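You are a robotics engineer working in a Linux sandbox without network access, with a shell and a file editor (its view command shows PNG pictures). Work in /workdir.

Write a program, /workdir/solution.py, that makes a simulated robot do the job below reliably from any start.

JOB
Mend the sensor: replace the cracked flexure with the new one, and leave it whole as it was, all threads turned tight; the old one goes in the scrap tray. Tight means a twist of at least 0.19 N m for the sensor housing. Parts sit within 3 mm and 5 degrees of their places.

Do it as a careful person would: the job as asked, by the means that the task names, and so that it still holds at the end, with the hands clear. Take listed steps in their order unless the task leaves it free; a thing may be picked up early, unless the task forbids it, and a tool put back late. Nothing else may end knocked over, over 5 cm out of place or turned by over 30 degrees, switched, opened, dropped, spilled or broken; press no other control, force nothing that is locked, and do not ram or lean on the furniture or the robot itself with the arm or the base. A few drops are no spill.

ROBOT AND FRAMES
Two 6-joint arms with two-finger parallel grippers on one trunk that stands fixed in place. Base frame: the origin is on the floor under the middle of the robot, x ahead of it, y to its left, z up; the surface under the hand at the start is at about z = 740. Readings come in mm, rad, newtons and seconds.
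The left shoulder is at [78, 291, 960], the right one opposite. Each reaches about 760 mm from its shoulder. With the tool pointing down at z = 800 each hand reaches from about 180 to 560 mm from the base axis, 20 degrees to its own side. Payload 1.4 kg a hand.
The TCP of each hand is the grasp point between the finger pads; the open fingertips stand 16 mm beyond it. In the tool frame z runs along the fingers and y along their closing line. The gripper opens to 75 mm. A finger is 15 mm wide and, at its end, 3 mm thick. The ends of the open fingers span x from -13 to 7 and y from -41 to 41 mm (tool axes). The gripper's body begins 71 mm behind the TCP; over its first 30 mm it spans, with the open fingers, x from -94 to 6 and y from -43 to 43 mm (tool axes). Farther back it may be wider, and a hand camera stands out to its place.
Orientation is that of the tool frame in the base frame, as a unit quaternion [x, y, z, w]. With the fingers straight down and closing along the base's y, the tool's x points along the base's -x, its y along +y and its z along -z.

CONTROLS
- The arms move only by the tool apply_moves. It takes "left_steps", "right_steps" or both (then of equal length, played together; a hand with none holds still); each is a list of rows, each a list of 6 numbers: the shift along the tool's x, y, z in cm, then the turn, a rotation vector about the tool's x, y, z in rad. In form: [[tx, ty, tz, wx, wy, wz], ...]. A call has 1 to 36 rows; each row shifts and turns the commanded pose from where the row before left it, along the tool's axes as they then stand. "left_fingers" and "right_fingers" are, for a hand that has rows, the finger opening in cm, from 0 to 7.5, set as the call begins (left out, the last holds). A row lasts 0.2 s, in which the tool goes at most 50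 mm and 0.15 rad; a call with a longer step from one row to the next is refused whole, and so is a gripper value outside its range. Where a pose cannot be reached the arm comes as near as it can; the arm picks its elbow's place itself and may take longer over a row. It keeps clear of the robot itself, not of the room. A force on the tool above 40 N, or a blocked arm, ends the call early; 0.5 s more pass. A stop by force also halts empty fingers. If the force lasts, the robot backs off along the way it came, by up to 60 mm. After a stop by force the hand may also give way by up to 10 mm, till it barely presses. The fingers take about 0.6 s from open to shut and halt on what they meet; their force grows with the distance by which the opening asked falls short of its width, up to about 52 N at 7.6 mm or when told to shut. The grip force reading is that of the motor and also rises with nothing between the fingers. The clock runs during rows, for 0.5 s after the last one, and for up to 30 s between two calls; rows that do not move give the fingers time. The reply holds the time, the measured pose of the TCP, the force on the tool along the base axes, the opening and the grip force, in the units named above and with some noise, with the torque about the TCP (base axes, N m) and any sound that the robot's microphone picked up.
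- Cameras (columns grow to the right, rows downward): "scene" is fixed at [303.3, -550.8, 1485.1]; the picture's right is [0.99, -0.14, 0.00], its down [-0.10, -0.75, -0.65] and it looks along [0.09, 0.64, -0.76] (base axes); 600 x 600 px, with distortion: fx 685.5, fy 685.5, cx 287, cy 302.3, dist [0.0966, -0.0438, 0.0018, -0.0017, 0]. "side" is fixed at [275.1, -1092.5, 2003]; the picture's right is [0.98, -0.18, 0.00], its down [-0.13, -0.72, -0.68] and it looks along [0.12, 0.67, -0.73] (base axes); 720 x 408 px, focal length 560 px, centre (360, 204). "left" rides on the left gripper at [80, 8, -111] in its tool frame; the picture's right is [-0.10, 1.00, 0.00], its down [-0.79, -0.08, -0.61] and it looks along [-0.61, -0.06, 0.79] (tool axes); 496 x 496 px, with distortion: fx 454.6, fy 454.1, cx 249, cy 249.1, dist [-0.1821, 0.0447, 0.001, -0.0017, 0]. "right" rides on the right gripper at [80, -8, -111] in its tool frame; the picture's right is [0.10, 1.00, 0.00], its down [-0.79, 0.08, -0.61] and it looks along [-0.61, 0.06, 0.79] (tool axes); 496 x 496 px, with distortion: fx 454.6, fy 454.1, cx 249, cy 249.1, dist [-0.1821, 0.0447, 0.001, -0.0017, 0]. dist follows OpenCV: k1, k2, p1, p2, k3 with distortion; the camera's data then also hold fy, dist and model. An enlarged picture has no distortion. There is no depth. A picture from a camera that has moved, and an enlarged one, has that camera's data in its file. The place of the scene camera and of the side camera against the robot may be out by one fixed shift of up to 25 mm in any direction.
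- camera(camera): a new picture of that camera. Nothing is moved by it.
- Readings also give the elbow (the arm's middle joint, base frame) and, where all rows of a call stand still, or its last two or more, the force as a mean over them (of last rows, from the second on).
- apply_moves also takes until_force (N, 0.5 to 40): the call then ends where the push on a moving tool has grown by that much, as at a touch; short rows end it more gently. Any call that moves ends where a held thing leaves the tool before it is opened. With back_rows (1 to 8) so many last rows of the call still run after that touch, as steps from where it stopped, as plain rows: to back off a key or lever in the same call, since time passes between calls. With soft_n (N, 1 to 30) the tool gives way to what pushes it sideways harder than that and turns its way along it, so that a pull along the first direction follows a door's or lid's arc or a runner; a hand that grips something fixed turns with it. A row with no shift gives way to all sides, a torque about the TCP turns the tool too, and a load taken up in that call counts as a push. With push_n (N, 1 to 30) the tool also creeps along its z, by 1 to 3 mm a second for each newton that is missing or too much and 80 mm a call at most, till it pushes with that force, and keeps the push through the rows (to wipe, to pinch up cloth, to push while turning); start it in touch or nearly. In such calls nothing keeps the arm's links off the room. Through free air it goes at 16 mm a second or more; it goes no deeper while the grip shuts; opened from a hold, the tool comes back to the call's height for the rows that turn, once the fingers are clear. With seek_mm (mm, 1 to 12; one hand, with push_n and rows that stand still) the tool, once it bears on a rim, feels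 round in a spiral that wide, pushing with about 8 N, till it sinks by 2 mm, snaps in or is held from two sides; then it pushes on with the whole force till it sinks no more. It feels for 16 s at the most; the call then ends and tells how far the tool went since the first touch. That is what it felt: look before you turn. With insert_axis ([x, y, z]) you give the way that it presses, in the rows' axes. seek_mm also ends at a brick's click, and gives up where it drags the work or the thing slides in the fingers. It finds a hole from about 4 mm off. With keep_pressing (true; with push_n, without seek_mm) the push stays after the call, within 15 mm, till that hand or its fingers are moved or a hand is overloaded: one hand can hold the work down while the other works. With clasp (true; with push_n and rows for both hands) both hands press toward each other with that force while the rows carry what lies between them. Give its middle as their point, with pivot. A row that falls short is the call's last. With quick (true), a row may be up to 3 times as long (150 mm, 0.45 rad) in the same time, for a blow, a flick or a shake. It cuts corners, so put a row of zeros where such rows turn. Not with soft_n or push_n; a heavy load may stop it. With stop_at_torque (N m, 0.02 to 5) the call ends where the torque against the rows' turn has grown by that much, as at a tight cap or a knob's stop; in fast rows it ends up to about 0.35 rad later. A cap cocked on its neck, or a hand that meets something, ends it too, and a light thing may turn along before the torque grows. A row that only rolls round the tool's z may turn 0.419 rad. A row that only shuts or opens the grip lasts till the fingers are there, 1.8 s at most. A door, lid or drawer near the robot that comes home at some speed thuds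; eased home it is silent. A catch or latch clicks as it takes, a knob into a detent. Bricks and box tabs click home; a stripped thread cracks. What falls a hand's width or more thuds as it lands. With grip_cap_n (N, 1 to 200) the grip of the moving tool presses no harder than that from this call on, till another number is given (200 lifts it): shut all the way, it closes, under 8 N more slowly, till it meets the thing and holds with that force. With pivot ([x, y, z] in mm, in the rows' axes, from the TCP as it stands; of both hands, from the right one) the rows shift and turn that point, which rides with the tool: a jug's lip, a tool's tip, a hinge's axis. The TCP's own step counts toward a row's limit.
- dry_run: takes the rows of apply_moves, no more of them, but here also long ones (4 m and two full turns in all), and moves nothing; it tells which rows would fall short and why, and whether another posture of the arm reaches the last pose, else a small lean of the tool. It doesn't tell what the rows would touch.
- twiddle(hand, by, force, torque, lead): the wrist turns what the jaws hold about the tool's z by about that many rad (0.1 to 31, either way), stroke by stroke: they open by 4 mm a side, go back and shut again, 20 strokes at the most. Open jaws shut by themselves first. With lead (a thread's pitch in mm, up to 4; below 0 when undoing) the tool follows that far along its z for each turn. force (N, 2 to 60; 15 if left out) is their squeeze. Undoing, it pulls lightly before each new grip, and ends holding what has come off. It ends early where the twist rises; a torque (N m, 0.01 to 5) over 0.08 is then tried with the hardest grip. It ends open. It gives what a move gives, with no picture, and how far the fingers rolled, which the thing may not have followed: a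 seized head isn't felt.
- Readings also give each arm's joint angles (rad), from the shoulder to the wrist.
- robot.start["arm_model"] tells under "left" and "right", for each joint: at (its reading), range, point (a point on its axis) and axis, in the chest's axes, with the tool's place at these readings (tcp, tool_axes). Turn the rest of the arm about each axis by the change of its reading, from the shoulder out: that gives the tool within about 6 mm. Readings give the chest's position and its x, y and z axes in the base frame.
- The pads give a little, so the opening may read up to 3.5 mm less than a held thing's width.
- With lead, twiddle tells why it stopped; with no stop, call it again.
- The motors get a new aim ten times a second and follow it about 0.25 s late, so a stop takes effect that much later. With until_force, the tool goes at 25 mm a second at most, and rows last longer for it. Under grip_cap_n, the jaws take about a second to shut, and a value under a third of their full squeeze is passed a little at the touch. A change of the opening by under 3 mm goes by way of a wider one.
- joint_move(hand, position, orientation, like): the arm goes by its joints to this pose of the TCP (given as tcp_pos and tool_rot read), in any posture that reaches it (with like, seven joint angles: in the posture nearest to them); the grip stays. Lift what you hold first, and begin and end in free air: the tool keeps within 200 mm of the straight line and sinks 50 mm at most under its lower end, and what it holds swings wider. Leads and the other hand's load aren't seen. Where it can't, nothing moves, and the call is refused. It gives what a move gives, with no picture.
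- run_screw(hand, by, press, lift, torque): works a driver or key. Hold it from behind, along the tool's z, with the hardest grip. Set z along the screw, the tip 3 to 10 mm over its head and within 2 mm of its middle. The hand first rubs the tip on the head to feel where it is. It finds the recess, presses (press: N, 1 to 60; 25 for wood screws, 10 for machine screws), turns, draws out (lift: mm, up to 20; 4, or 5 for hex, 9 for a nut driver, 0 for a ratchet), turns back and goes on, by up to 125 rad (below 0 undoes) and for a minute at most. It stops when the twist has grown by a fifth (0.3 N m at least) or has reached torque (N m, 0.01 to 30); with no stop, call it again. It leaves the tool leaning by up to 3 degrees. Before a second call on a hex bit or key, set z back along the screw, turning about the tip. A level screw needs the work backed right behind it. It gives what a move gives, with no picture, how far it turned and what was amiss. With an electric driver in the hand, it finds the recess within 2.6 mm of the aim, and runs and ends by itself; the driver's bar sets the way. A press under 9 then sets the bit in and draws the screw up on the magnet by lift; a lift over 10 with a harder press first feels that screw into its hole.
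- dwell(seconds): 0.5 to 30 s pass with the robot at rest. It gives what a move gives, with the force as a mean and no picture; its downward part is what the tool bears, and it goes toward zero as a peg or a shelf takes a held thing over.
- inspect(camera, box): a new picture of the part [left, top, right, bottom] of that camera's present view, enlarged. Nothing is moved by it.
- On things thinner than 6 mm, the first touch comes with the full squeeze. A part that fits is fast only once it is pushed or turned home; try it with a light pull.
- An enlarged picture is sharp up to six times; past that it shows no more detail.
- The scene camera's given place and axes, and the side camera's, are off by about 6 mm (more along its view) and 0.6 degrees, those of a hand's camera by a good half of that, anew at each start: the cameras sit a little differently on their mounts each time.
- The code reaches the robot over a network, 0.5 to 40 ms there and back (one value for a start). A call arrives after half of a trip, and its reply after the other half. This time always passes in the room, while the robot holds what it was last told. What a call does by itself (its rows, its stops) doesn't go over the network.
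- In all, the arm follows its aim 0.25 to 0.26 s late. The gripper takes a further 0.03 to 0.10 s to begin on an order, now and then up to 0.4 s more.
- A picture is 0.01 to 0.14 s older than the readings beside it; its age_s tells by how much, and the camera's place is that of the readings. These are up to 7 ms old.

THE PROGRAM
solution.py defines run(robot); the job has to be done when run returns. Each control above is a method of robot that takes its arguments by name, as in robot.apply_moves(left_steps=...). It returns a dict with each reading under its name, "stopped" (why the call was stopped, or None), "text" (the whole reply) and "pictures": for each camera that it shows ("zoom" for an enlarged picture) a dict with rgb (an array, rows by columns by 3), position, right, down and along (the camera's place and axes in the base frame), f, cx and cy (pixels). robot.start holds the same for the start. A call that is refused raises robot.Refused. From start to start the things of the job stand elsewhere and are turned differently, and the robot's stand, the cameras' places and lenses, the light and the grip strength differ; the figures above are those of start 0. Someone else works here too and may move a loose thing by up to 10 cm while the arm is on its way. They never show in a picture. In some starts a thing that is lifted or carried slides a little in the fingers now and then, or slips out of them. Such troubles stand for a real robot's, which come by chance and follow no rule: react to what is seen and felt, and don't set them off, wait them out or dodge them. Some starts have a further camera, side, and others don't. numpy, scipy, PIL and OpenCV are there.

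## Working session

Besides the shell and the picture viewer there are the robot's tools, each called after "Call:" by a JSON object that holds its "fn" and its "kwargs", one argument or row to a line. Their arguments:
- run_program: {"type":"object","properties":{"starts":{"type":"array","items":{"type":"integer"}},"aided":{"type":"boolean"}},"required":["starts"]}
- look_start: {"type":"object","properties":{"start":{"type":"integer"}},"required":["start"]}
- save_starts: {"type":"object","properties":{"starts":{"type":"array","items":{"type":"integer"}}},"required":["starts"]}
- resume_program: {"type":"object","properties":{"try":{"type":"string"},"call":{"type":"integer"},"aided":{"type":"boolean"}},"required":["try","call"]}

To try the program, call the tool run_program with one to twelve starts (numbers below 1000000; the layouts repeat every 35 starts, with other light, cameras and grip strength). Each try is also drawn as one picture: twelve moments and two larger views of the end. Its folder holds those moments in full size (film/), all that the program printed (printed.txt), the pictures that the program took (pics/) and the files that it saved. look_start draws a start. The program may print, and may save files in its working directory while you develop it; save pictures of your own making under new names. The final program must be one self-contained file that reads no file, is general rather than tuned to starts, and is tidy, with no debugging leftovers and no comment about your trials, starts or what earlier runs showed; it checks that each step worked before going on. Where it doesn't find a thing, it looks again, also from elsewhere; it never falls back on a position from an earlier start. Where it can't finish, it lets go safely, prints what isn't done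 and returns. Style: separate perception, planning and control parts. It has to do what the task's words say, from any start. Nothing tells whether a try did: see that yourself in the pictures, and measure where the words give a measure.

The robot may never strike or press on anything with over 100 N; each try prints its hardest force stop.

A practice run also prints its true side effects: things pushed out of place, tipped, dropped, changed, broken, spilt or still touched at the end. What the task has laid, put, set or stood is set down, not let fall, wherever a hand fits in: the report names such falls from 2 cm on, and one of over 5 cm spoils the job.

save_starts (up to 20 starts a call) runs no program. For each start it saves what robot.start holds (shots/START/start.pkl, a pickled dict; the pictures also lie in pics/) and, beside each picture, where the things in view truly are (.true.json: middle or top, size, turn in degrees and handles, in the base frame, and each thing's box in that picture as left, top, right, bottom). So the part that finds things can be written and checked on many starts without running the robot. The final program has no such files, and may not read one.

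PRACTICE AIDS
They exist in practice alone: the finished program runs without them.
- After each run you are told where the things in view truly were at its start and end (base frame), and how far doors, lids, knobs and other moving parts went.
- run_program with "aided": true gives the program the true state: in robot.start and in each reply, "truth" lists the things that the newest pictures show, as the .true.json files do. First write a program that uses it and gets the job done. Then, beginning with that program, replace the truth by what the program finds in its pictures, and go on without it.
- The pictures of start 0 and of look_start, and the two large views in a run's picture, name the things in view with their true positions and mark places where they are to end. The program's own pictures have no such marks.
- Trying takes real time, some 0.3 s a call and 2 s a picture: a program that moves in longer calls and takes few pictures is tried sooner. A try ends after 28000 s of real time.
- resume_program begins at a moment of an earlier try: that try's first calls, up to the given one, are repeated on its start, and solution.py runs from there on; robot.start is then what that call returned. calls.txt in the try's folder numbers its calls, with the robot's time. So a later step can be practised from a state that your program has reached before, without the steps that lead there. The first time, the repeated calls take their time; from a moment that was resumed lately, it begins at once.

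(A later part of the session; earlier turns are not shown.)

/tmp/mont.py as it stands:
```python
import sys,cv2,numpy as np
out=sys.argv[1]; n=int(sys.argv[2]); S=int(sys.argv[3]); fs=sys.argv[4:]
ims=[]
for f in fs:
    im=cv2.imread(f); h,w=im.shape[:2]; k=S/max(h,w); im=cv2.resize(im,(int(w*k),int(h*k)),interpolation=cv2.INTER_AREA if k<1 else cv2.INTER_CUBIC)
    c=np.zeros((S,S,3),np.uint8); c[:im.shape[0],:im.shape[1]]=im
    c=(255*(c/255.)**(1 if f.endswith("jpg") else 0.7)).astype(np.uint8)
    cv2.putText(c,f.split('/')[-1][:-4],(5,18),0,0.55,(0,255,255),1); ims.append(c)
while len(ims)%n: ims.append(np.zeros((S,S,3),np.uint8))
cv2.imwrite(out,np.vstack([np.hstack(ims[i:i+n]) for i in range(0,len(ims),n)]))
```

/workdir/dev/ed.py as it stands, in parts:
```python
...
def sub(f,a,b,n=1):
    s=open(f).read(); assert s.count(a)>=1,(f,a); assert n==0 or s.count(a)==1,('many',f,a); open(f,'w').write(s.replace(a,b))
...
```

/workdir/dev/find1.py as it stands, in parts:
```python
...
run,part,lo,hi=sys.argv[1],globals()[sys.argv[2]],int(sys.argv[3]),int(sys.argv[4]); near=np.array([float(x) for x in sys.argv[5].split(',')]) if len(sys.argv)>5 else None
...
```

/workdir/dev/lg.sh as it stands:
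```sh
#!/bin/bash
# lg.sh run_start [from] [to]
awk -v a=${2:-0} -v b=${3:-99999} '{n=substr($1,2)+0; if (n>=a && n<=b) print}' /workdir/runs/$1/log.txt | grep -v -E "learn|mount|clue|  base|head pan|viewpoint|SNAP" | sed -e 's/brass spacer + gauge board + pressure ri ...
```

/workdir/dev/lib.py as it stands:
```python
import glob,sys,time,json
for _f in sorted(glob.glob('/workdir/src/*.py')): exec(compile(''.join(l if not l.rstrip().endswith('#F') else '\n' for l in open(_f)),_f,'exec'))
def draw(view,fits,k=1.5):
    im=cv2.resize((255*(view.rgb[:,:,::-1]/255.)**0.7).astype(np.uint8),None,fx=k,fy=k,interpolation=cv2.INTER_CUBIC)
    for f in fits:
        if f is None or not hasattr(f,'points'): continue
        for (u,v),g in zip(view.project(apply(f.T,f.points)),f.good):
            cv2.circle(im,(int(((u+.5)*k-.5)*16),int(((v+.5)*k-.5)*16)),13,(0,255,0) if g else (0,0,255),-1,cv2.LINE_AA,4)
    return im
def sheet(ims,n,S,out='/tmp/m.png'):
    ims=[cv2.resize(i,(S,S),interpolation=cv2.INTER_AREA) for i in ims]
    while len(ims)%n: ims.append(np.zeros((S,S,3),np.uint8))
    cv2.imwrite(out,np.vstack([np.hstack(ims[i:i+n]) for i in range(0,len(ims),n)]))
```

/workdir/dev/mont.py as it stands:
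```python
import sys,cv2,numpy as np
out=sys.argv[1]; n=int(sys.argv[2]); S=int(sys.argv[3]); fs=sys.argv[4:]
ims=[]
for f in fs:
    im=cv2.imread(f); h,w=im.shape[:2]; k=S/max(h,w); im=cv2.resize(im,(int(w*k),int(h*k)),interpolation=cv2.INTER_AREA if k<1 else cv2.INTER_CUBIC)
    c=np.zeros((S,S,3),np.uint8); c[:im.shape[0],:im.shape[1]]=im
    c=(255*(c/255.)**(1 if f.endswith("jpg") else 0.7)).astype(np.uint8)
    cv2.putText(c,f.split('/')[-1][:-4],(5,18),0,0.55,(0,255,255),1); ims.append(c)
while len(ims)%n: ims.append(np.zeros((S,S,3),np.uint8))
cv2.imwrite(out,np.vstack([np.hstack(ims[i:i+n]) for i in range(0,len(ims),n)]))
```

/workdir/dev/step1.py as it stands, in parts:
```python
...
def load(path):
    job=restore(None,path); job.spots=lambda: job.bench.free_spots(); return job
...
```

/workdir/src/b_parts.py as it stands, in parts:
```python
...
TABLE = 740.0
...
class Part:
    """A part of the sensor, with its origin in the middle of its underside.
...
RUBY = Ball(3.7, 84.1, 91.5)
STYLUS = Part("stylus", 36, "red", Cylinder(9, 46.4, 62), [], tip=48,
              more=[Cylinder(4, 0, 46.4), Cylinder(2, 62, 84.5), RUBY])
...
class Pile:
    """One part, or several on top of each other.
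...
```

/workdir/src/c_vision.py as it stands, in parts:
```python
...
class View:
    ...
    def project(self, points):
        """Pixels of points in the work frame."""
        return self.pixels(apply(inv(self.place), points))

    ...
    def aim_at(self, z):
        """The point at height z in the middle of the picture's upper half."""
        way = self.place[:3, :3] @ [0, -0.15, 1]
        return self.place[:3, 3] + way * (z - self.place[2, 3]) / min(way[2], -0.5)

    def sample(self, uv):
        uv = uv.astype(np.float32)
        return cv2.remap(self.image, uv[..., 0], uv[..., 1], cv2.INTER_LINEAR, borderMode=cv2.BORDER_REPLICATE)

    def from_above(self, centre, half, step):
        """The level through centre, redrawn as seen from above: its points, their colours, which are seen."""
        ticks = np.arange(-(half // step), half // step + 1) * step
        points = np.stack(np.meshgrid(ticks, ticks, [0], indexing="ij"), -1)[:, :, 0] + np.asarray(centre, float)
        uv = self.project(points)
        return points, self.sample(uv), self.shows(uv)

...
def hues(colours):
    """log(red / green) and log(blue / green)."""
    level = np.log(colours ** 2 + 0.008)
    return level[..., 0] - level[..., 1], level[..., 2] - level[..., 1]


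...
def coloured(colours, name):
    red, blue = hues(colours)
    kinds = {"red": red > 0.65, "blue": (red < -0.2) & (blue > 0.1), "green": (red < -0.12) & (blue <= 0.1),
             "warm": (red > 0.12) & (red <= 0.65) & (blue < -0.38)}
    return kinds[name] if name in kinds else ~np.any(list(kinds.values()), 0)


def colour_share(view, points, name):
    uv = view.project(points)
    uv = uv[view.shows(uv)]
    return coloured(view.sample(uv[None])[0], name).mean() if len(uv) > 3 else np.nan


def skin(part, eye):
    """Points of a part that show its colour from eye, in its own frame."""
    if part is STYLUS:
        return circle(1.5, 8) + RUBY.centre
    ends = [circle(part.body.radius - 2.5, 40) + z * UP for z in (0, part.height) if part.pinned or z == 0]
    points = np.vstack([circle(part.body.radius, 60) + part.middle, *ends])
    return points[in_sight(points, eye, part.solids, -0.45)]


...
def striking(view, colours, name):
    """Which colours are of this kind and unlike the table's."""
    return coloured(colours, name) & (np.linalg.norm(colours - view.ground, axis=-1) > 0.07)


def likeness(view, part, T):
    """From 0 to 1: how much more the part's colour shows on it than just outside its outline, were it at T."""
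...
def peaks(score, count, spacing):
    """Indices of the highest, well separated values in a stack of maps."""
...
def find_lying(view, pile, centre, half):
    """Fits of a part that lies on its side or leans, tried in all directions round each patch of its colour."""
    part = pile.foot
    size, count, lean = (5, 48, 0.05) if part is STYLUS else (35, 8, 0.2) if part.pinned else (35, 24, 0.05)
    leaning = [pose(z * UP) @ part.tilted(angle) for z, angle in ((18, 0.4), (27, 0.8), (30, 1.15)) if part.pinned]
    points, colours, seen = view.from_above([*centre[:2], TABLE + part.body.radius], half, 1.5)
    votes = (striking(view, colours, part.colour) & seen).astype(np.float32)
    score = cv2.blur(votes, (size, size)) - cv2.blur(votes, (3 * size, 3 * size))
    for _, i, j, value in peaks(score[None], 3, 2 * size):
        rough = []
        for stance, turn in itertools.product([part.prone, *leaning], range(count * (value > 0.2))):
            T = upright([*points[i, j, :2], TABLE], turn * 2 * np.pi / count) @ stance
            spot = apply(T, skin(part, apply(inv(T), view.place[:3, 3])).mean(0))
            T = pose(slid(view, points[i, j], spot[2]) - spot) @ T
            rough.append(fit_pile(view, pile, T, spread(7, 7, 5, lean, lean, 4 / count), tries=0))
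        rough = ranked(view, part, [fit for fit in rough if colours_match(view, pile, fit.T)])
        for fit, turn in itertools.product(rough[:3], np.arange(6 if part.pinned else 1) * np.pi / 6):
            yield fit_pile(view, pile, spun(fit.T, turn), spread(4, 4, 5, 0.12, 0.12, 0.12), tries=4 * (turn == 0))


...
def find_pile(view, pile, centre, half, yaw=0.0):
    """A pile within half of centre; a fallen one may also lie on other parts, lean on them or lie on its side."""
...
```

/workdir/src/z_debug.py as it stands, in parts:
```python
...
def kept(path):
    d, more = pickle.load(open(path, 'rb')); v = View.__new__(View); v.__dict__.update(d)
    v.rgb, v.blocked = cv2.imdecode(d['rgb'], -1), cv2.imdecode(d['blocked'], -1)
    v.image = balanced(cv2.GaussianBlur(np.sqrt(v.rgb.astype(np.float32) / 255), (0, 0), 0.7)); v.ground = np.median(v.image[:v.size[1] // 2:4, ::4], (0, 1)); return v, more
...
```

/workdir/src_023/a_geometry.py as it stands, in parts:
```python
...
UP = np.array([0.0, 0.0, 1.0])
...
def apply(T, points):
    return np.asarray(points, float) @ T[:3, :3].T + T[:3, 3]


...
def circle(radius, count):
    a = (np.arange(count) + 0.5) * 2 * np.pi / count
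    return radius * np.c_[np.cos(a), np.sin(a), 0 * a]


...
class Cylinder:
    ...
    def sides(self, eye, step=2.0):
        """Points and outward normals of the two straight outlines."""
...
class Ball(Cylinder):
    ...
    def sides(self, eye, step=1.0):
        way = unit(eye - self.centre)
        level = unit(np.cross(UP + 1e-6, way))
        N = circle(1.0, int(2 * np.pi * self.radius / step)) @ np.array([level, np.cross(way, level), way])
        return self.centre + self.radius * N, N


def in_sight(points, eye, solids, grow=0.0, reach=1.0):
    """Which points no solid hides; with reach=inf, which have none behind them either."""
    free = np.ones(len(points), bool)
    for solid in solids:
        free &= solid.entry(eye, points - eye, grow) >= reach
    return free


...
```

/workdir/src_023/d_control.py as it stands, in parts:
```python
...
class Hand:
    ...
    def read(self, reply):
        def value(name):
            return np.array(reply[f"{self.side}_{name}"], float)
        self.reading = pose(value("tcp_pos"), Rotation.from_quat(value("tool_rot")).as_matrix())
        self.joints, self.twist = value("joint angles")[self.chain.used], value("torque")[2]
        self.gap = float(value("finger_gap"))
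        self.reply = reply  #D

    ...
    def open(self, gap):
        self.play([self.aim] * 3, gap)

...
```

View /tmp/m.png

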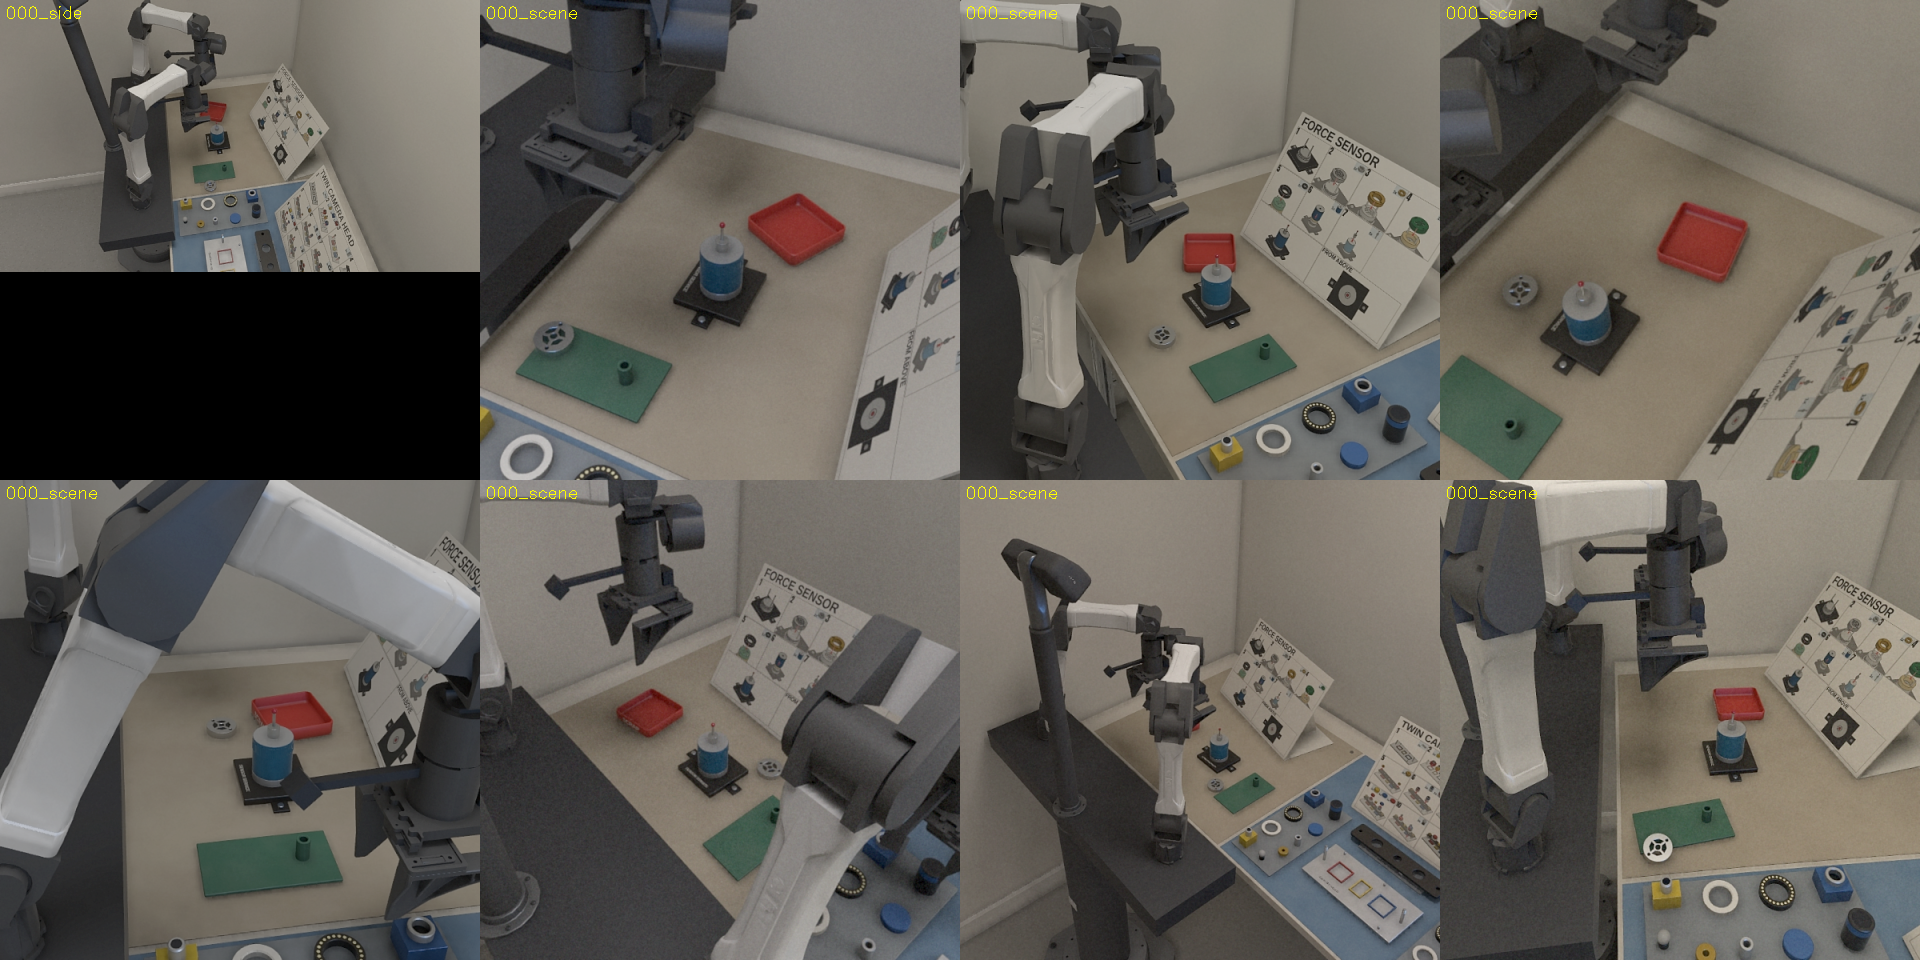

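```bash
cd /workdir; python - <<'E'
import json,glob,numpy as np
for s in range(20):
    th={}
    for f in glob.glob(f'shots/{s}/pics/*.true.json'):
        for t in json.load(open(f))['things']:
            if 'top' not in t or t['name'] not in th: th[t['name']]=t
    S=np.array(th['sensor housing']['centre'])
    if s==0: print([n for n in th]); print([t for n,t in th.items() if 'leaf' in n or 'sheet' in n or 'card' in n or 'instr' in n])
    L=[t for n,t in th.items() if 'leaf' in n or 'sheet' in n or 'card' in n or 'instr' in n]
    g=lambda n:(np.array(th[n].get('centre',th[n].get('top')))-S)[:2] if n in th else None
    print(s,S[:2],'new',g('new flexure'),'tray',g('scrap tray'),'board',g('green spares board'),[((np.array(t.get('centre',t.get('middle',[0,0,0])))-S)[:2],t.get('yaw')) for t in L])
E
```

```text
['new flexure', 'stylus', 'sensor housing', 'scrap tray', 'green spares board', 'pattern projector', 'diffuser ring', 'ring light', 'marker ball', 'grey projector board', 'knurled nut', 'spacer', 'camera', 'lens cap', 'long lens']
[]
0 [375.  40.] new [ -63. -235.] tray [  6. 187.] board [ -40. -165.] []
1 [375. -10.] new [-153. -176.] tray [ 54. 159.] board [ -86. -188.] []
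2 [475. -10.] new [-135.  -34.] tray [ 63. 137.] board [ -40. -165.] []
3 [375.  40.] new [-121.   -4.] tray [ 59. 206.] board [ -40. -165.] []
4 [425. 140.] new [-141.  -34.] tray [ -7. 211.] board None []
5 [375.  40.] new [-53. 148.] tray [ 66. 155.] board [ -40. -165.] []
6 [425. -10.] new [-142.  -74.] tray [ 61. 177.] board [ -40. -165.] []
7 [375.  90.] new [-91. -25.] tray [ 92. 198.] board None []
8 [475. -10.] new [-112.  -14.] tray [ 52. 157.] board None []
9 [375.  90.] new [ 87. -70.] tray [  1. 219.] board None []
10 [375.  40.] new [  93. -104.] tray [ 18. 153.] board [ -40. -165.] [(array([272.,  98.]), -95.0)]
11 [425.  90.] new [ -53. -186.] tray [121. 131.] board [ -46. -159.] []
12 [475. -10.] new [-90. -89.] tray [  6. 216.] board [ -40. -165.] []
13 [425. 140.] new [-167.   72.] tray [ 23. 167.] board None []
14 [425.  90.] new [-116.    6.] tray [ 11. 154.] board [ -40. -165.] []
15 [375. -10.] new [-153. -136.] tray [ 17. 201.] board [-123. -171.] [(array([286., 109.]), -99.0)]
16 [425. -10.] new [-171. -223.] tray [ 59. 179.] board [-122. -171.] []
17 [475. -10.] new [ -42. -146.] tray [ 41. 216.] board [ -69. -199.] []
18 [375. -10.] new [-132.  -54.] tray [ 41. 185.] board [ -40. -165.] [(array([263.,  80.]), -92.0)]
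19 [375.  90.] new [-173. -219.] tray [ 74. 182.] board [ -40. -165.] []
```

```bash
cd /workdir; python - <<'E'
import json,glob,numpy as np
for s in (10,15,18):
    for f in glob.glob(f'shots/{s}/pics/*.true.json'):
        for t in json.load(open(f))['things']:
            if any(k in t['name'] for k in ('leaf','sheet','card','instr')): print(s,f[-20:],t)
E
cat dev/plan1.py; cat dev/step1.py
```

```text
10 s/000_side.true.json {'name': 'force sensor leaflet', 'centre': [647.0, 138.0, 873.0], 'size': [420.0, 193.0, 265.0], 'yaw': -95.0, 'tilt': 0, 'foot_top_z': [740.0, 1005.0], 'box': [336, 86, 555, 306]}
10 /000_scene.true.json {'name': 'force sensor leaflet', 'centre': [647.0, 138.0, 873.0], 'size': [420.0, 193.0, 265.0], 'yaw': -95.0, 'tilt': 0, 'foot_top_z': [740.0, 1005.0], 'box': [435, 198, 607, 592]}
10 /000_right.true.json {'name': 'force sensor leaflet', 'centre': [647.0, 138.0, 873.0], 'size': [420.0, 193.0, 265.0], 'yaw': -95.0, 'tilt': 0, 'foot_top_z': [740.0, 1005.0], 'box': [232, 298, 515, 516]}
10 s/000_left.true.json {'name': 'force sensor leaflet', 'centre': [647.0, 138.0, 873.0], 'size': [420.0, 193.0, 265.0], 'yaw': -95.0, 'tilt': 0, 'foot_top_z': [740.0, 1005.0], 'box': [147, 276, 403, 474]}
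15 s/000_side.true.json {'name': 'force sensor leaflet', 'centre': [661.0, 99.0, 873.0], 'size': [420.0, 193.0, 265.0], 'yaw': -99.0, 'tilt': 0, 'foot_top_z': [740.0, 1005.0], 'box': [471, 42, 642, 360]}
15 /000_scene.true.json {'name': 'force sensor leaflet', 'centre': [661.0, 99.0, 873.0], 'size': [420.0, 193.0, 265.0], 'yaw': -99.0, 'tilt': 0, 'foot_top_z': [740.0, 1005.0], 'box': [259, 115, 409, 263]}
15 /000_right.true.json {'name': 'force sensor leaflet', 'centre': [661.0, 99.0, 873.0], 'size': [420.0, 193.0, 265.0], 'yaw': -99.0, 'tilt': 0, 'foot_top_z': [740.0, 1005.0], 'box': [196, 280, 515, 516]}
15 s/000_left.true.json {'name': 'force sensor leaflet', 'centre': [661.0, 99.0, 873.0], 'size': [420.0, 193.0, 265.0], 'yaw': -99.0, 'tilt': 0, 'foot_top_z': [740.0, 1005.0], 'box': [-1, 298, 379, 513]}
18 s/000_side.true.json {'name': 'force sensor leaflet', 'centre': [638.0, 70.0, 873.0], 'size': [420.0, 193.0, 265.0], 'yaw': -92.0, 'tilt': 0, 'foot_top_z': [740.0, 1005.0], 'box': [371, 197, 720, 408]}
18 /000_scene.true.json {'name': 'force sensor leaflet', 'centre': [638.0, 70.0, 873.0], 'size': [420.0, 193.0, 265.0], 'yaw': -92.0, 'tilt': 0, 'foot_top_z': [740.0, 1005.0], 'box': [379, 81, 604, 436]}
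18 /000_right.true.json {'name': 'force sensor leaflet', 'centre': [638.0, 70.0, 873.0], 'size': [420.0, 193.0, 265.0], 'yaw': -92.0, 'tilt': 0, 'foot_top_z': [740.0, 1005.0], 'box': [160, 278, 515, 515]}
18 s/000_left.true.json {'name': 'force sensor leaflet', 'centre': [638.0, 70.0, 873.0], 'size': [420.0, 193.0, 265.0], 'yaw': -92.0, 'tilt': 0, 'foot_top_z': [740.0, 1005.0], 'box': [132, 297, 391, 474]}
exec(open('/workdir/dev/lib.py').read())
os.chdir('/tmp')
class R:
    def __init__(s,start): s.start=start; s.truth={}
def world(k):
    st=pickle.load(open(f'/workdir/shots/{k}/start.pkl','rb'))
    th={}
    for f in glob.glob(f'/workdir/shots/{k}/pics/*.true.json'):
        for t in json.load(open(f))['things']:
            if 'centre' in t: th[t['name']]=t
    job=Job(R(st))
    h=th['sensor housing']; print('' if len({'new flexure','green spares board','scrap tray'}&set(th))==3 else '(guess)',end='')
    b=job.bench=job.planner.bench=Bench(upright([*h['centre'][:2],TABLE],np.radians(h['yaw'])))
    b.bare[2:-2,2:-2]=True
    t=th.get('scrap tray',{'centre':[h['centre'][0]+60,h['centre'][1]+170],'yaw':0}); b.tray=upright([*t['centre'][:2],TABLE],np.radians(t['yaw']))
    t=th.get('green spares board',{'centre':[h['centre'][0]-40,h['centre'][1]-165],'yaw':-90}); b.spares=upright([*t['centre'][:2],TABLE],np.radians(t['yaw']+90))
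    t=th.get('new flexure',{'centre':[h['centre'][0]-40,h['centre'][1]+105,746]}); b.piles[0].T=upright([*t['centre'][:2],t['centre'][2]-6])
    return job,th
if __name__=='__main__':
  out=[]
  def note(*a): out.append(a)
  for k in range(20):
    job,th=world(k); b=job.bench; new=b.piles[0]; res=[]
    b.tower=list(AS_FOUND)
    job.planner.choose_grasp(new,b.free_spots(),None); res.append(out[-1][2:4])
    b.tower=[]
    job.planner.choose_grasp(new,[b.seat(NEW)],None); res.append(out[-1][2:4])
    b.piles.append(Pile([STYLUS],b.site('spares').T,30))
    job.planner.choose_grasp(new,[b.seat(NEW)],None); res.append(out[-1][2:4])
    b.tower=AS_FOUND[:-1]; b.piles=b.piles[1:]
    job.planner.choose_grasp(b.piles[0],[b.seat(STYLUS)],None); res.append(out[-1][2:4])
    print(k,b.base[:2,3],'new',new.T[:3,3],'socket',b.site('spares').T[:2,3].round(),[(round(float(c),1),s) for c,s in res])
# plan the next take from a saved state, offline
exec(open('/workdir/dev/lib.py').read())
def note(*a): print(*a)
def load(path):
    job=restore(None,path); job.spots=lambda: job.bench.free_spots(); return job
def plan(job,pile):
    for k,sites in enumerate(job.choices(pile)):
        t=time.time(); hand,grasp=job.planner.choose_grasp(pile,sites,job.busy); print(' choice',k,len(sites),'%.1fs'%(time.time()-t))
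        if hand: return hand,grasp,sites
```

```bash
cd /workdir; for s in 47 52 50; do echo == $s; grep -n "TROUBLE\|INJECT" runs/025_start$s/log.txt | cut -c1-130 | head -7; grep SNAP runs/025_start$s/log.txt | tail -1 | cut -c1-400; done
```

```text
== 47
147:[155 253s 451] INJECT brass spacer [415.25  44.39 824.62]
148:[158 260s 459] !!! TROUBLE injected drop
248:[258 409s 726] !!! TROUBLE the brass spacer is not where it was
389:[442 703s 1221] INJECT stylus [475.79 -89.11 877.67]
390:[445 709s 1227] !!! TROUBLE injected drop
408:[459 732s 1284] !!! TROUBLE the stylus is not where it was
424:[468 755s 1341] !!! TROUBLE the stylus is not where it was
[450 713s 1234] SNAP [('new flexure', [475.0, -10.0, 778.0], 0), ('stylus', [472.0, -126.0, 754.0], 77), ('sensor housing', [475.0, -10.0, 793.0], 0), ('gauge board', [475.0, -10.0, 800.0], 0), ('pressure ring', [475.0, -10.0, 811.0], 0), ('brass spacer', [475.0, -10.0, 789.0], 0), ('cracked flexure', [484.0, 207.0, 750.0], 0)]
== 52
89:[46 80s 150] INJECT stylus [464.64 -79.58 877.51]
90:[49 86s 155] !!! TROUBLE injected drop
255:[257 420s 831] INJECT housing [407.27   3.01 880.65]
256:[260 427s 838] !!! TROUBLE injected drop
286:[284 466s 931] !!! TROUBLE the housing lies otherwise than was thought
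350:[386 656s 1268] !!! TROUBLE the stylus is not where it was
456:[479 890s 1788] !!! TROUBLE not found: stylus
[265 431s 845] SNAP [('new flexure', [475.0, -10.0, 778.0], 0), ('stylus', [496.0, -164.0, 749.0], 84), ('sensor housing', [345.0, -7.0, 769.0], 0), ('gauge board', [475.0, -10.0, 800.0], 0), ('pressure ring', [475.0, -10.0, 811.0], 0), ('brass spacer', [475.0, -10.0, 789.0], 0), ('cracked flexure', [517.0, 204.0, 750.0], 0)]
== 50
74:[35 67s 129] INJECT stylus [ 321.31 -123.05  874.  ]
75:[38 72s 133] !!! TROUBLE injected drop
207:[159 398s 856] !!! TROUBLE not found: stylus
354:[335 703s 1480] INJECT housing [332.36  17.44 881.17]
355:[338 710s 1486] !!! TROUBLE injected drop
386:[364 738s 1543] !!! TROUBLE the right hand has no way to where it should go
393:[367 738s 1546] !!! TROUBLE the right hand has no way to where it should go
[343 714s 1493] SNAP [('new flexure', [375.0, -10.0, 778.0], 0), ('stylus', [313.0, -137.0, 755.0], 76), ('sensor housing', [194.0, 163.0, 769.0], 90), ('gauge board', [375.0, -10.0, 800.0], 0), ('pressure ring', [375.0, -10.0, 811.0], 0), ('cracked flexure', [395.0, 190.0, 750.0], 0), ('brass spacer', [375.0, -10.0, 789.0], 0)]
```

```bash
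cd /workdir; W=230 dev/lg.sh 025_start47 445 480; echo; W=230 dev/lg.sh 025_start52 372 392; echo;  W=200 dev/lg.sh 025_start50 355 372; ls runs/025_start47/dbg | awk -F_ '$1>=450 && $1<=470' | tr '\n' ' '; ls runs/025_start52/dbg | awk -F_ '$1>=380 && $1<=400' | tr '\n' ' '
```

```text
[445] !!! TROUBLE injected drop
[450] === STEP ['NEW', 'S', 'G', 'C', 'housing'] [('OLD', ([483.6, 205.7, 744.8])), ('stylus', None)] [None, None]
[456] observe stylus 0.75 110 [-0.79 1.45 0.93 -1.43 -0.11 -1.52] TRUTH [472.0, -126.0, 754.0] yaw -18.0 tilt 77 mine [ 484.8 -131.1 749.9] yaw 93 lean 78.5
[456] === STEP ['NEW', 'S', 'G', 'C', 'housing'] [('OLD', ([483.6, 205.7, 744.8])), ('stylus', ([482.7, -86.3, 740.8]))] [None, None]
[456] grasp stylus 5.16 right -38.39
[459] observe stylus 0.57 63 [-1.27 -2.86 2.54 -1.53 -0.12 -0.39] TRUTH [472.0, -126.0, 754.0] yaw -18.0 tilt 77 mine [ 483.2 -133.7 753.7] yaw 92 lean 77.0
[459] !!! TROUBLE the stylus is not where it was
[459] === STEP ['NEW', 'S', 'G', 'C', 'housing'] [('OLD', ([483.6, 205.7, 744.8])), ('stylus', None)] [None, None]
[465] observe stylus 0.78 116 [-2.15 -1.27 3.28 -2.89 -0.23 -2.21] TRUTH [472.0, -126.0, 754.0] yaw -18.0 tilt 77 mine [ 483.5 -132.4 752.4] yaw 92 lean 76.8
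[465] === STEP ['NEW', 'S', 'G', 'C', 'housing'] [('OLD', ([483.6, 205.7, 744.8])), ('stylus', ([482.1, -87.9, 741.9]))] [None, None]
[465] grasp stylus 5.17 right -36.69
[468] observe stylus 0.59 70 [-0.55 2.57 1.18 1.68 0.02 -0.02] TRUTH [472.0, -126.0, 754.0] yaw -18.0 tilt 77 mine [ 482.9 -130.1 752.3] yaw 92 lean 78.5
[468] !!! TROUBLE the stylus is not where it was
[468] === STEP ['NEW', 'S', 'G', 'C', 'housing'] [('OLD', ([483.6, 205.7, 744.8])), ('stylus', None)] [None, None]
[474] observe stylus 0.72 110 [-1.24 -0.98 2.84 -0.71 -0.05 -0.07] TRUTH [472.0, -126.0, 754.0] yaw -18.0 tilt 77 mine [ 486.5 -132.3 750. ] yaw 94 lean 78.9
[474] === STEP ['NEW', 'S', 'G', 'C', 'housing'] [('OLD', ([483.6, 205.7, 744.8])), ('stylus', ([483.3, -87.5, 741.2]))] [None, None]
[474] grasp stylus 5.12 right -38.78
[477] observe stylus 0.59 69 [-1.93 -1.17 1.99 -1.93 -0.26 -1.17] TRUTH [472.0, -126.0, 754.0] yaw -18.0 tilt 77 mine [ 483.7 -133.2 753.5] yaw 93 lean 76.9
[477] !!! TROUBLE the stylus is not where it was
[477] === STEP ['NEW', 'S', 'G', 'C', 'housing'] [('OLD', ([483.6, 205.7, 744.8])), ('stylus', None)] [None, None]

[380] tighten [(0.49), (0.43), (0.72)] TRUTH [475.0, -10.0, 793.0] yaw 137.0 tilt 0
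[383] observe housing 0.84 152 [ 1.02 -0.99 -0.87 -0.26 -0.5 2.08] TRUTH [475.0, -10.0, 793.0] yaw 137.0 tilt 0 mine [481.9 -3.3 792.3] yaw 4 lean 0.6
[383] housing seat True -0.87 0.56 -0.18
[383] === STEP ['NEW', 'S', 'G', 'C', 'housing'] [('stylus', ([ 482.2, -127.7, 725.1])), ('OLD', ([517. , 213.5, 742.4]))] [None, None]
[383] grasp stylus 100.00 None None
[383] grasp stylus 100.00 None None
[383] grasp stylus 100.00 None None
[383] grasp stylus 2.60 left 65.24
[386] observe stylus 0.53 81 [-9.19 -3.23 3.58 -0.45 0.44 3.68] TRUTH [496.0, -164.0, 749.0] yaw 61.0 tilt 84 mine [ 507.1 -158.9 740.8] yaw 142 lean 74.7
[386] !!! TROUBLE the stylus is not where it was
[386] === STEP ['NEW', 'S', 'G', 'C', 'housing'] [('OLD', ([517. , 213.5, 742.4])), ('stylus', None)] [None, None]

[361] observe housing 0.92 178 [-1.21 -1.3 1.46 -0.16 -0.16 -0.4 ] TRUTH [194.0, 163.0, 769.0] yaw 45.0 tilt 90 mine [196. 149.6 771. ] yaw 135 lean 90.4
[361] === STEP ['NEW', 'S', 'G', 'C'] [('stylus', ([ 315.2, -108.4, 744.1])), ('OLD', ([400.3, 176.5, 744.6])), ('housing', ([175.4, 170.3, 771.2]))] [None, None]
[361] grasp housing 100.00 None None
[361] grasp housing 9.12 right -38.85
[362] DRY right hand would fall short: row 10 (row 10: the arm would meet the robot's body; short by 16.0 mm and 0.0 rad; no clear posture reaches the last pose from here)
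[363] DRY right hand would fall short: row 10 (row 10: the arm would meet the robot's body; short by 14.0 mm and 0.0 rad; no clear posture reaches the last pose from here)
[364] DRY right hand would fall short: row 20 (row 20: the arm would meet the robot's body; short by 14.0 mm and 0.0 rad; no clear posture reaches the last pose from here; it does with the tool turned
[364] !!! TROUBLE the right hand has no way to where it should go
[364] === STEP ['NEW', 'S', 'G', 'C'] [('stylus', ([ 315.2, -108.4, 744.1])), ('OLD', ([400.3, 176.5, 744.6])), ('housing', ([175.4, 170.3, 771.2]))] [None, None]
[364] grasp housing 100.00 None None
[364] grasp housing 12.43 right -38.85
[365] DRY right hand would fall short: row 10 (row 10: the arm would meet the robot's body; short by 16.0 mm and 0.0 rad; no clear posture reaches the last pose from here)
[366] DRY right hand would fall short: row 10 (row 10: the arm would meet the robot's body; short by 14.0 mm and 0.0 rad; no clear posture reaches the last pose from here)
[367] DRY right hand would fall short: row 20 (row 20: the arm would meet the robot's body; short by 14.0 mm and 0.0 rad; no clear posture reaches the last pose from here; it does with the tool turned
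[367] !!! TROUBLE the right hand has no way to where it should go
[367] === STEP ['NEW', 'S', 'G', 'C'] [('stylus', ([ 315.2, -108.4, 744.1])), ('OLD', ([400.3, 176.5, 744.6])), ('housing', ([175.4, 170.3, 771.2]))] [None, None]
[367] grasp housing 100.00 None None
[367] grasp housing 15.76 right -38.85
[368] DRY right hand would fall short: row 10 (row 10: the arm would meet the robot's body; short by 16.0 mm and 0.0 rad; no clear posture reaches the last pose from here)
[369] DRY right hand would fall short: row 10 (row 10: the arm would meet the robot's body; short by 14.0 mm and 0.0 rad; no clear posture reaches the last pose from here)
[370] DRY right hand would fall short: row 20 (row 20: the arm would meet the robot's body; short by 14.0 mm and 0.0 rad; no clear posture reaches the last pose from here; it does with the tool turned
[370] !!! TROUBLE the right hand has no way to where it should go
[370] === STEP ['NEW', 'S', 'G', 'C'] [('stylus', ([ 315.2, -108.4, 744.1])), ('OLD', ([400.3, 176.5, 744.6])), ('housing', ([175.4, 170.3, 771.2]))] [None, None]
[370] grasp housing 100.00 None None
[370] grasp housing 20.76 right -38.85
[371] DRY right hand would fall short: row 10 (row 10: the arm would meet the robot's body; short by 16.0 mm and 0.0 rad; no clear posture reaches the last pose from here)
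[372] DRY right hand would fall short: row 10 (row 10: the arm would meet the robot's body; short by 14.0 mm and 0.0 rad; no clear posture reaches the last pose from here)
0450_191_lost.jpg 0453_192_base.jpg 0453_193_clue.jpg 0456_194_base.jpg 0456_195_clue.jpg 0456_196_observe.jpg 0459_197_base.jpg 0459_198_observe.jpg 0462_199_base.jpg 0462_200_clue.jpg 0465_201_base.jpg 0465_202_clue.jpg 0465_203_observe.jpg 0468_204_base.jpg 0468_205_observe.jpg 0383_145_base.jpg 0383_146_observe.jpg 0386_147_nobase.jpg 0386_148_observe.jpg 0389_149_base.jpg 0389_150_clue.jpg 0392_151_base.jpg 0392_152_clue.jpg 0395_153_base.jpg 0395_154_clue.jpg 0398_155_nobase.jpg 0398_156_clue.jpg 
```

```bash
cd /workdir; python dev/mont.py /tmp/m.png 3 620 runs/025_start47/dbg/{0456_196_observe,0459_198_observe}.jpg runs/025_start52/dbg/{0386_148_observe,0389_150_clue,0392_152_clue,0395_154_clue}.jpg
```

```text
(no output)
```

View /tmp/m.png

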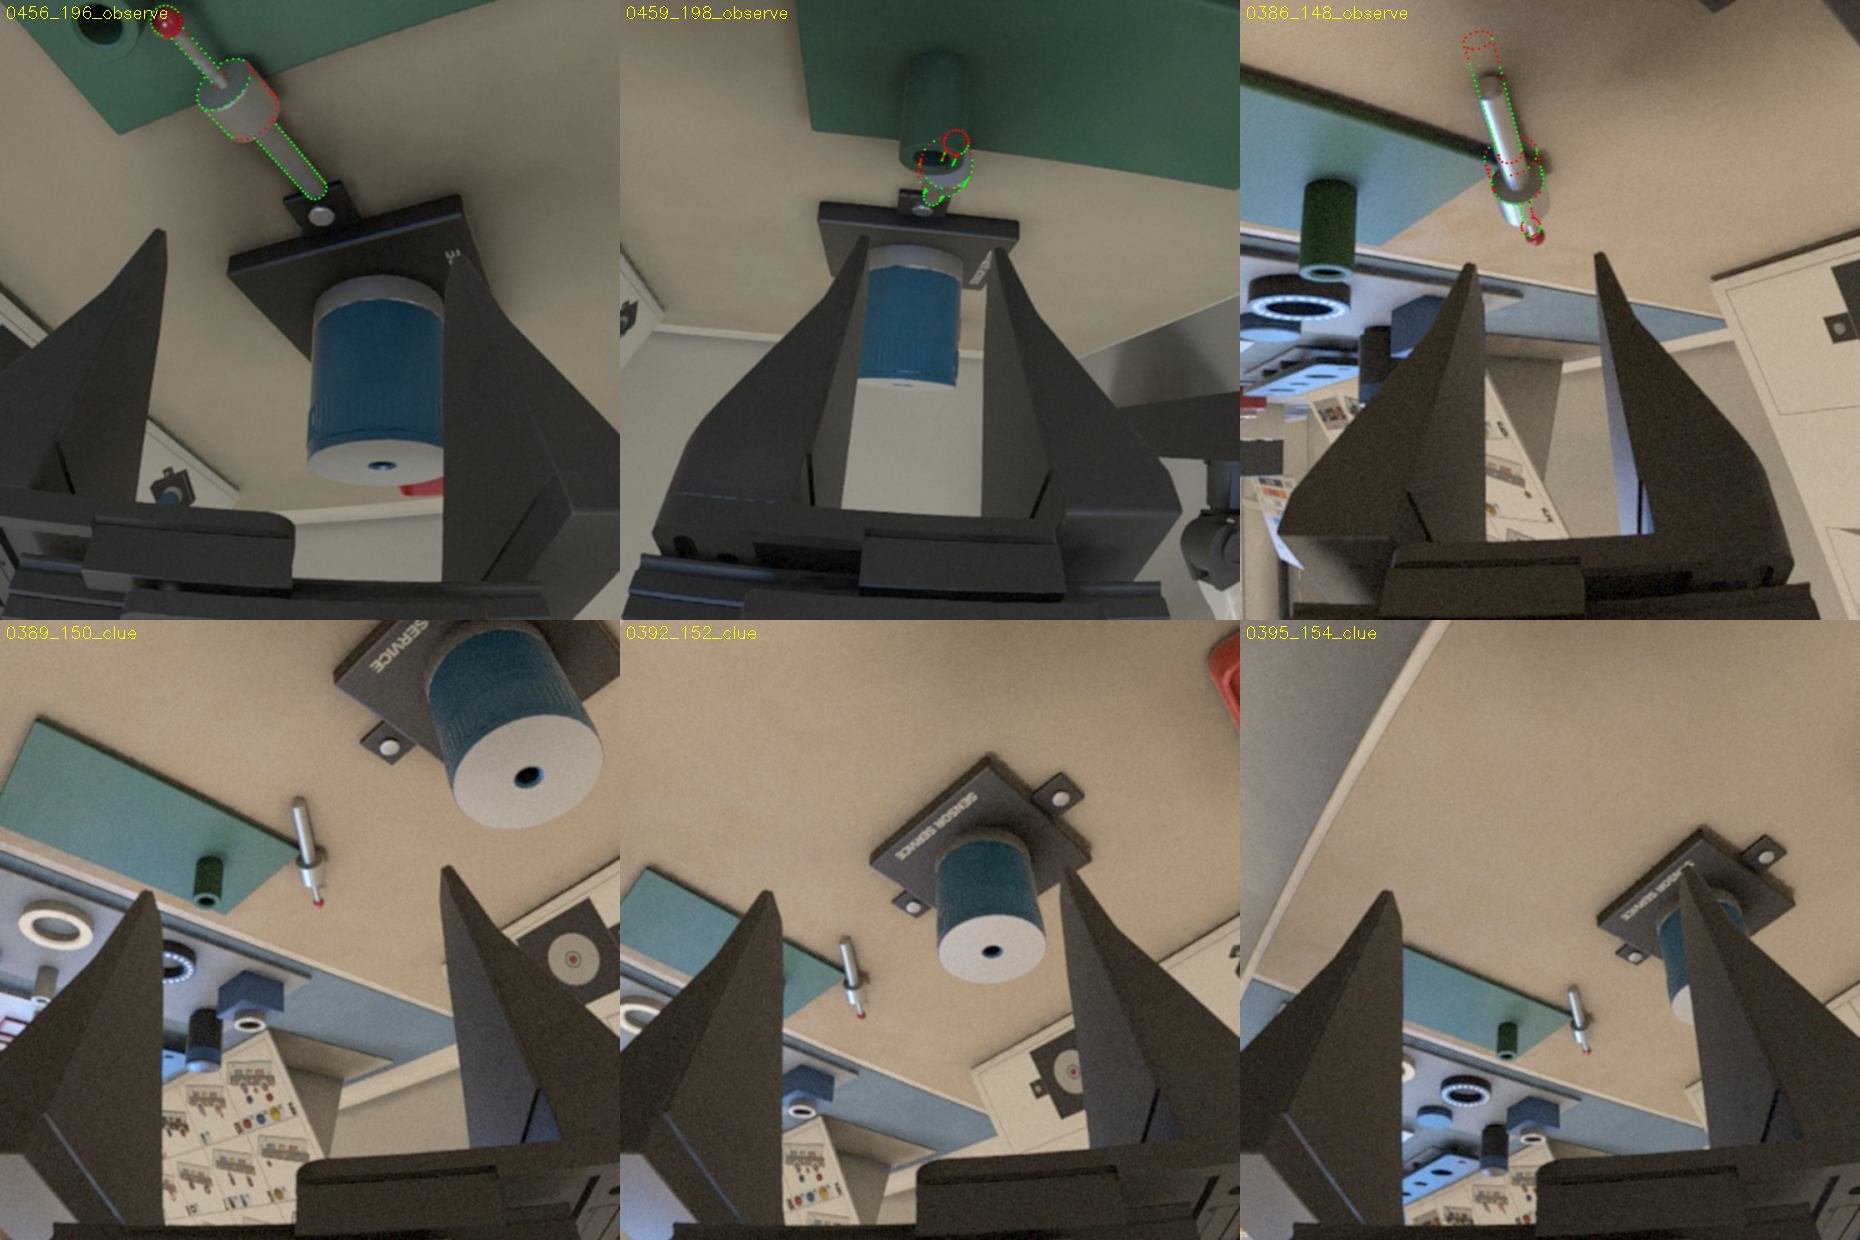

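```bash
cd /workdir; cat dev/find1.py; cat > /tmp/t.py <<'E'
exec(open('/workdir/dev/lib.py').read())
os.chdir('/tmp')
for n in ('0389','0392','0395'):
    view,more=kept(f'/workdir/runs/025_start52/views/{n}_sight.pkl')
    pile=Pile([STYLUS],None,fallen=True)
    points, colours, seen = view.from_above([*view.aim_at(TABLE)[:2], TABLE + 9], 260, 1.5)
    votes = (striking(view, colours, 'red') & seen).astype(np.float32)
    score = cv2.blur(votes, (5,5)) - cv2.blur(votes, (15,15))
    print([(points[i,j].round(),round(float(v),2)) for _,i,j,v in peaks(score[None],3,10)])
    cm=colours_match; log=[]
    def colours_match(view,pile,T):
        shaft = apply(T, np.outer(np.arange(36, 80, 2), UP))
        log.append((likeness(view, STYLUS, T),colour_share(view, shaft, "plain"),T)); return cm(view,pile,T)
    fp=fit_pile; fits=[]
    def fit_pile(*a,**k):
        f=fp(*a,**k); fits.append(f); return f
    f=find_pile(view,pile,view.aim_at(TABLE),260)
    print(n,f and (f.share,f.count))
    for f in sorted(fits,key=lambda f:-f.merit)[:4]:
        shaft = apply(f.T, np.outer(np.arange(36, 80, 2), UP))
        uv=view.project(shaft); r,b=hues(view.sample(uv[None])[0])
        print('  ',round(f.share,2),f.count,apply(f.T,45*UP).round(),round(likeness(view,STYLUS,f.T),2),round(colour_share(view,shaft,'plain'),2),r[::4].round(2),b[::4].round(2))
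    colours_match=cm; fit_pile=fp
E
python /tmp/t.py
```

```text
exec(open('/workdir/dev/lib.py').read())
run,part,lo,hi=sys.argv[1],globals()[sys.argv[2]],int(sys.argv[3]),int(sys.argv[4]); near=np.array([float(x) for x in sys.argv[5].split(',')]) if len(sys.argv)>5 else None
ims=[]
for f in sorted(glob.glob(f'/workdir/runs/{run}/views/*_sight.pkl')):
    n=int(f.split('/')[-1][:4])
    if not lo<=n<=hi: continue
    v,m=kept(f)
    if near is not None and not v.shows(v.project(near[None]))[0]: continue
    tower=[p for p in AS_FOUND if p.name in m['tower']]
    v=v.without([apply(m['base'],s.hull(1)) for s in stacked(tower,0)[0]])
    t=time.time(); fit=find_pile(v,Pile([part],None,fallen=True),v.aim_at(TABLE),260)
    print(n,'%.1fs'%(time.time()-t),fit and ('%.2f L %.2f'%(fit.share,likeness(v,part,fit.T)),fit.count,apply(fit.T,part.middle).round(0),round(np.degrees(lean_of(fit.T)))))
    im=draw(v,[fit]); cv2.putText(im,str(n),(5,25),0,.9,(0,255,255),2); ims.append(im)
sheet(ims[:12],4,420)
[(array([ 547., -189.,  749.]), 0.5), (array([ 250., -414.,  749.]), 0.0), (array([ 250., -399.,  749.]), 0.0)]
0389 None
   0.83 129 [ 513. -161.  743.] 0.69 1.0 [-0.02 -0.03 -0.02  0.03  0.03 -0.06] [ 0.03  0.05 -0.13 -0.01 -0.    0.04]
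   0.82 127 [ 514. -162.  742.] 0.69 1.0 [-0.02 -0.04 -0.02  0.03  0.03 -0.06] [ 0.04  0.06 -0.12 -0.01 -0.    0.04]
   0.52 80 [ 513. -155.  746.] 0.5 1.0 [0.16 0.11 0.12 0.07 0.07 0.01] [-0.22 -0.23 -0.28 -0.11 -0.09 -0.02]
   0.43 67 [ 506. -165.  746.] 0.69 0.59 [-0.28  0.02 -0.04 -0.23 -0.2  -0.03] [-0.05 -0.19  0.03  0.12  0.1   0.02]
[(array([478., 167., 749.]), 0.64), (array([459., 176., 749.]), 0.59), (array([493., 163., 749.]), 0.28)]
0392 None
   0.71 32 [496. 179. 747.] 0.76 0.0 [1.25 1.44 1.18 1.28 1.27 1.27] [-0.37 -0.5  -0.32 -0.27 -0.22 -0.31]
   0.84 21 [460. 217. 748.] 0.75 nan [0.13 0.13 0.13 0.13 0.17 0.88] [-0.23 -0.23 -0.23 -0.23 -0.26 -0.38]
   0.84 21 [457. 218. 748.] 0.76 nan [0.13 0.13 0.13 0.13 0.15 0.74] [-0.23 -0.23 -0.23 -0.23 -0.25 -0.36]
   0.77 24 [512. 178. 746.] 0.63 nan [0.73 1.02 1.16 1.29 1.38 1.34] [-0.21  0.03 -0.11 -0.39 -0.43 -0.4 ]
[(array([ 108., -284.,  749.]), 0.0), (array([ 108., -269.,  749.]), 0.0), (array([ 108., -254.,  749.]), 0.0)]
0395 None
```

```bash
cd /workdir; cat dev/ed.py; cat > /tmp/e.py <<'E'
exec(open('/workdir/dev/ed.py').read())
sub(C,'''    if part is STYLUS:
        return circle(1.5, 8) + RUBY.centre
''','''    if part is STYLUS:
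        points = RUBY.centre + 2.0 * RUBY.sides(eye)[1]
        seen = in_sight(points, eye, part.solids[:-1], 0.4)
        return points[seen] if seen.any() else points
''')
sub(C,'''    return kinds[name] if name in kinds else''','''    if name == "ruby":  # so small that its red mixes with what is round it
        return kinds["red"] | ((red > 0.4) & ~kinds["warm"])
    return kinds[name] if name in kinds else''')
sub(B,'STYLUS = Part("stylus", 36, "red"','STYLUS = Part("stylus", 36, "ruby"')
sub(C,'''    votes = (striking(view, colours, part.colour) & seen).astype(np.float32)
''','''    votes = (striking(view, colours, part.colour) & seen).astype(np.float32)
    too_wide = cv2.morphologyEx(votes, cv2.MORPH_OPEN, np.ones((2 * size + 5, 2 * size + 5)))
    votes *= 1 - cv2.dilate(too_wide, np.ones((15, 15)))
''')
E
python /tmp/e.py; python dev/find1.py 025_start52 STYLUS 383 440 503,-157,749
```

```text
A,B,C,D,E,F,G,Z=['/workdir/src/'+n+'.py' for n in ('a_geometry','b_parts','c_vision','d_control','e_planning','f_scout','g_job','z_debug')]
def sub(f,a,b,n=1):
    s=open(f).read(); assert s.count(a)>=1,(f,a); assert n==0 or s.count(a)==1,('many',f,a); open(f,'w').write(s.replace(a,b))
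def between(f,a,b,new):
    s=open(f).read(); i=s.index(a); j=s.index(b,i+1); open(f,'w').write(s[:i]+new+s[j:])
383 6.1s ('0.83 L 0.97', 130, array([ 518., -171.,  746.]), 83)
386 3.3s ('0.74 L 1.00', 110, array([ 524., -172.,  746.]), 81)
389 4.7s ('0.83 L 0.93', 129, array([ 521., -168.,  742.]), 83)
392 7.7s ('0.77 L 0.93', 119, array([ 518., -168.,  745.]), 83)
395 2.6s None
398 4.4s ('0.74 L 1.00', 114, array([ 518., -165.,  747.]), 83)
404 5.7s ('0.81 L 1.00', 124, array([ 517., -167.,  748.]), 83)
410 5.5s ('0.85 L 0.97', 132, array([ 519., -171.,  743.]), 83)
416 6.6s None
419 3.2s ('0.63 L 0.97', 98, array([ 519., -165.,  746.]), 83)
422 7.5s None
428 4.8s ('0.72 L 0.96', 109, array([ 520., -167.,  745.]), 83)
434 4.2s ('0.79 L 1.00', 123, array([ 515., -167.,  748.]), 83)
440 3.6s ('0.85 L 1.00', 87, array([ 513., -175.,  745.]), 82)
```

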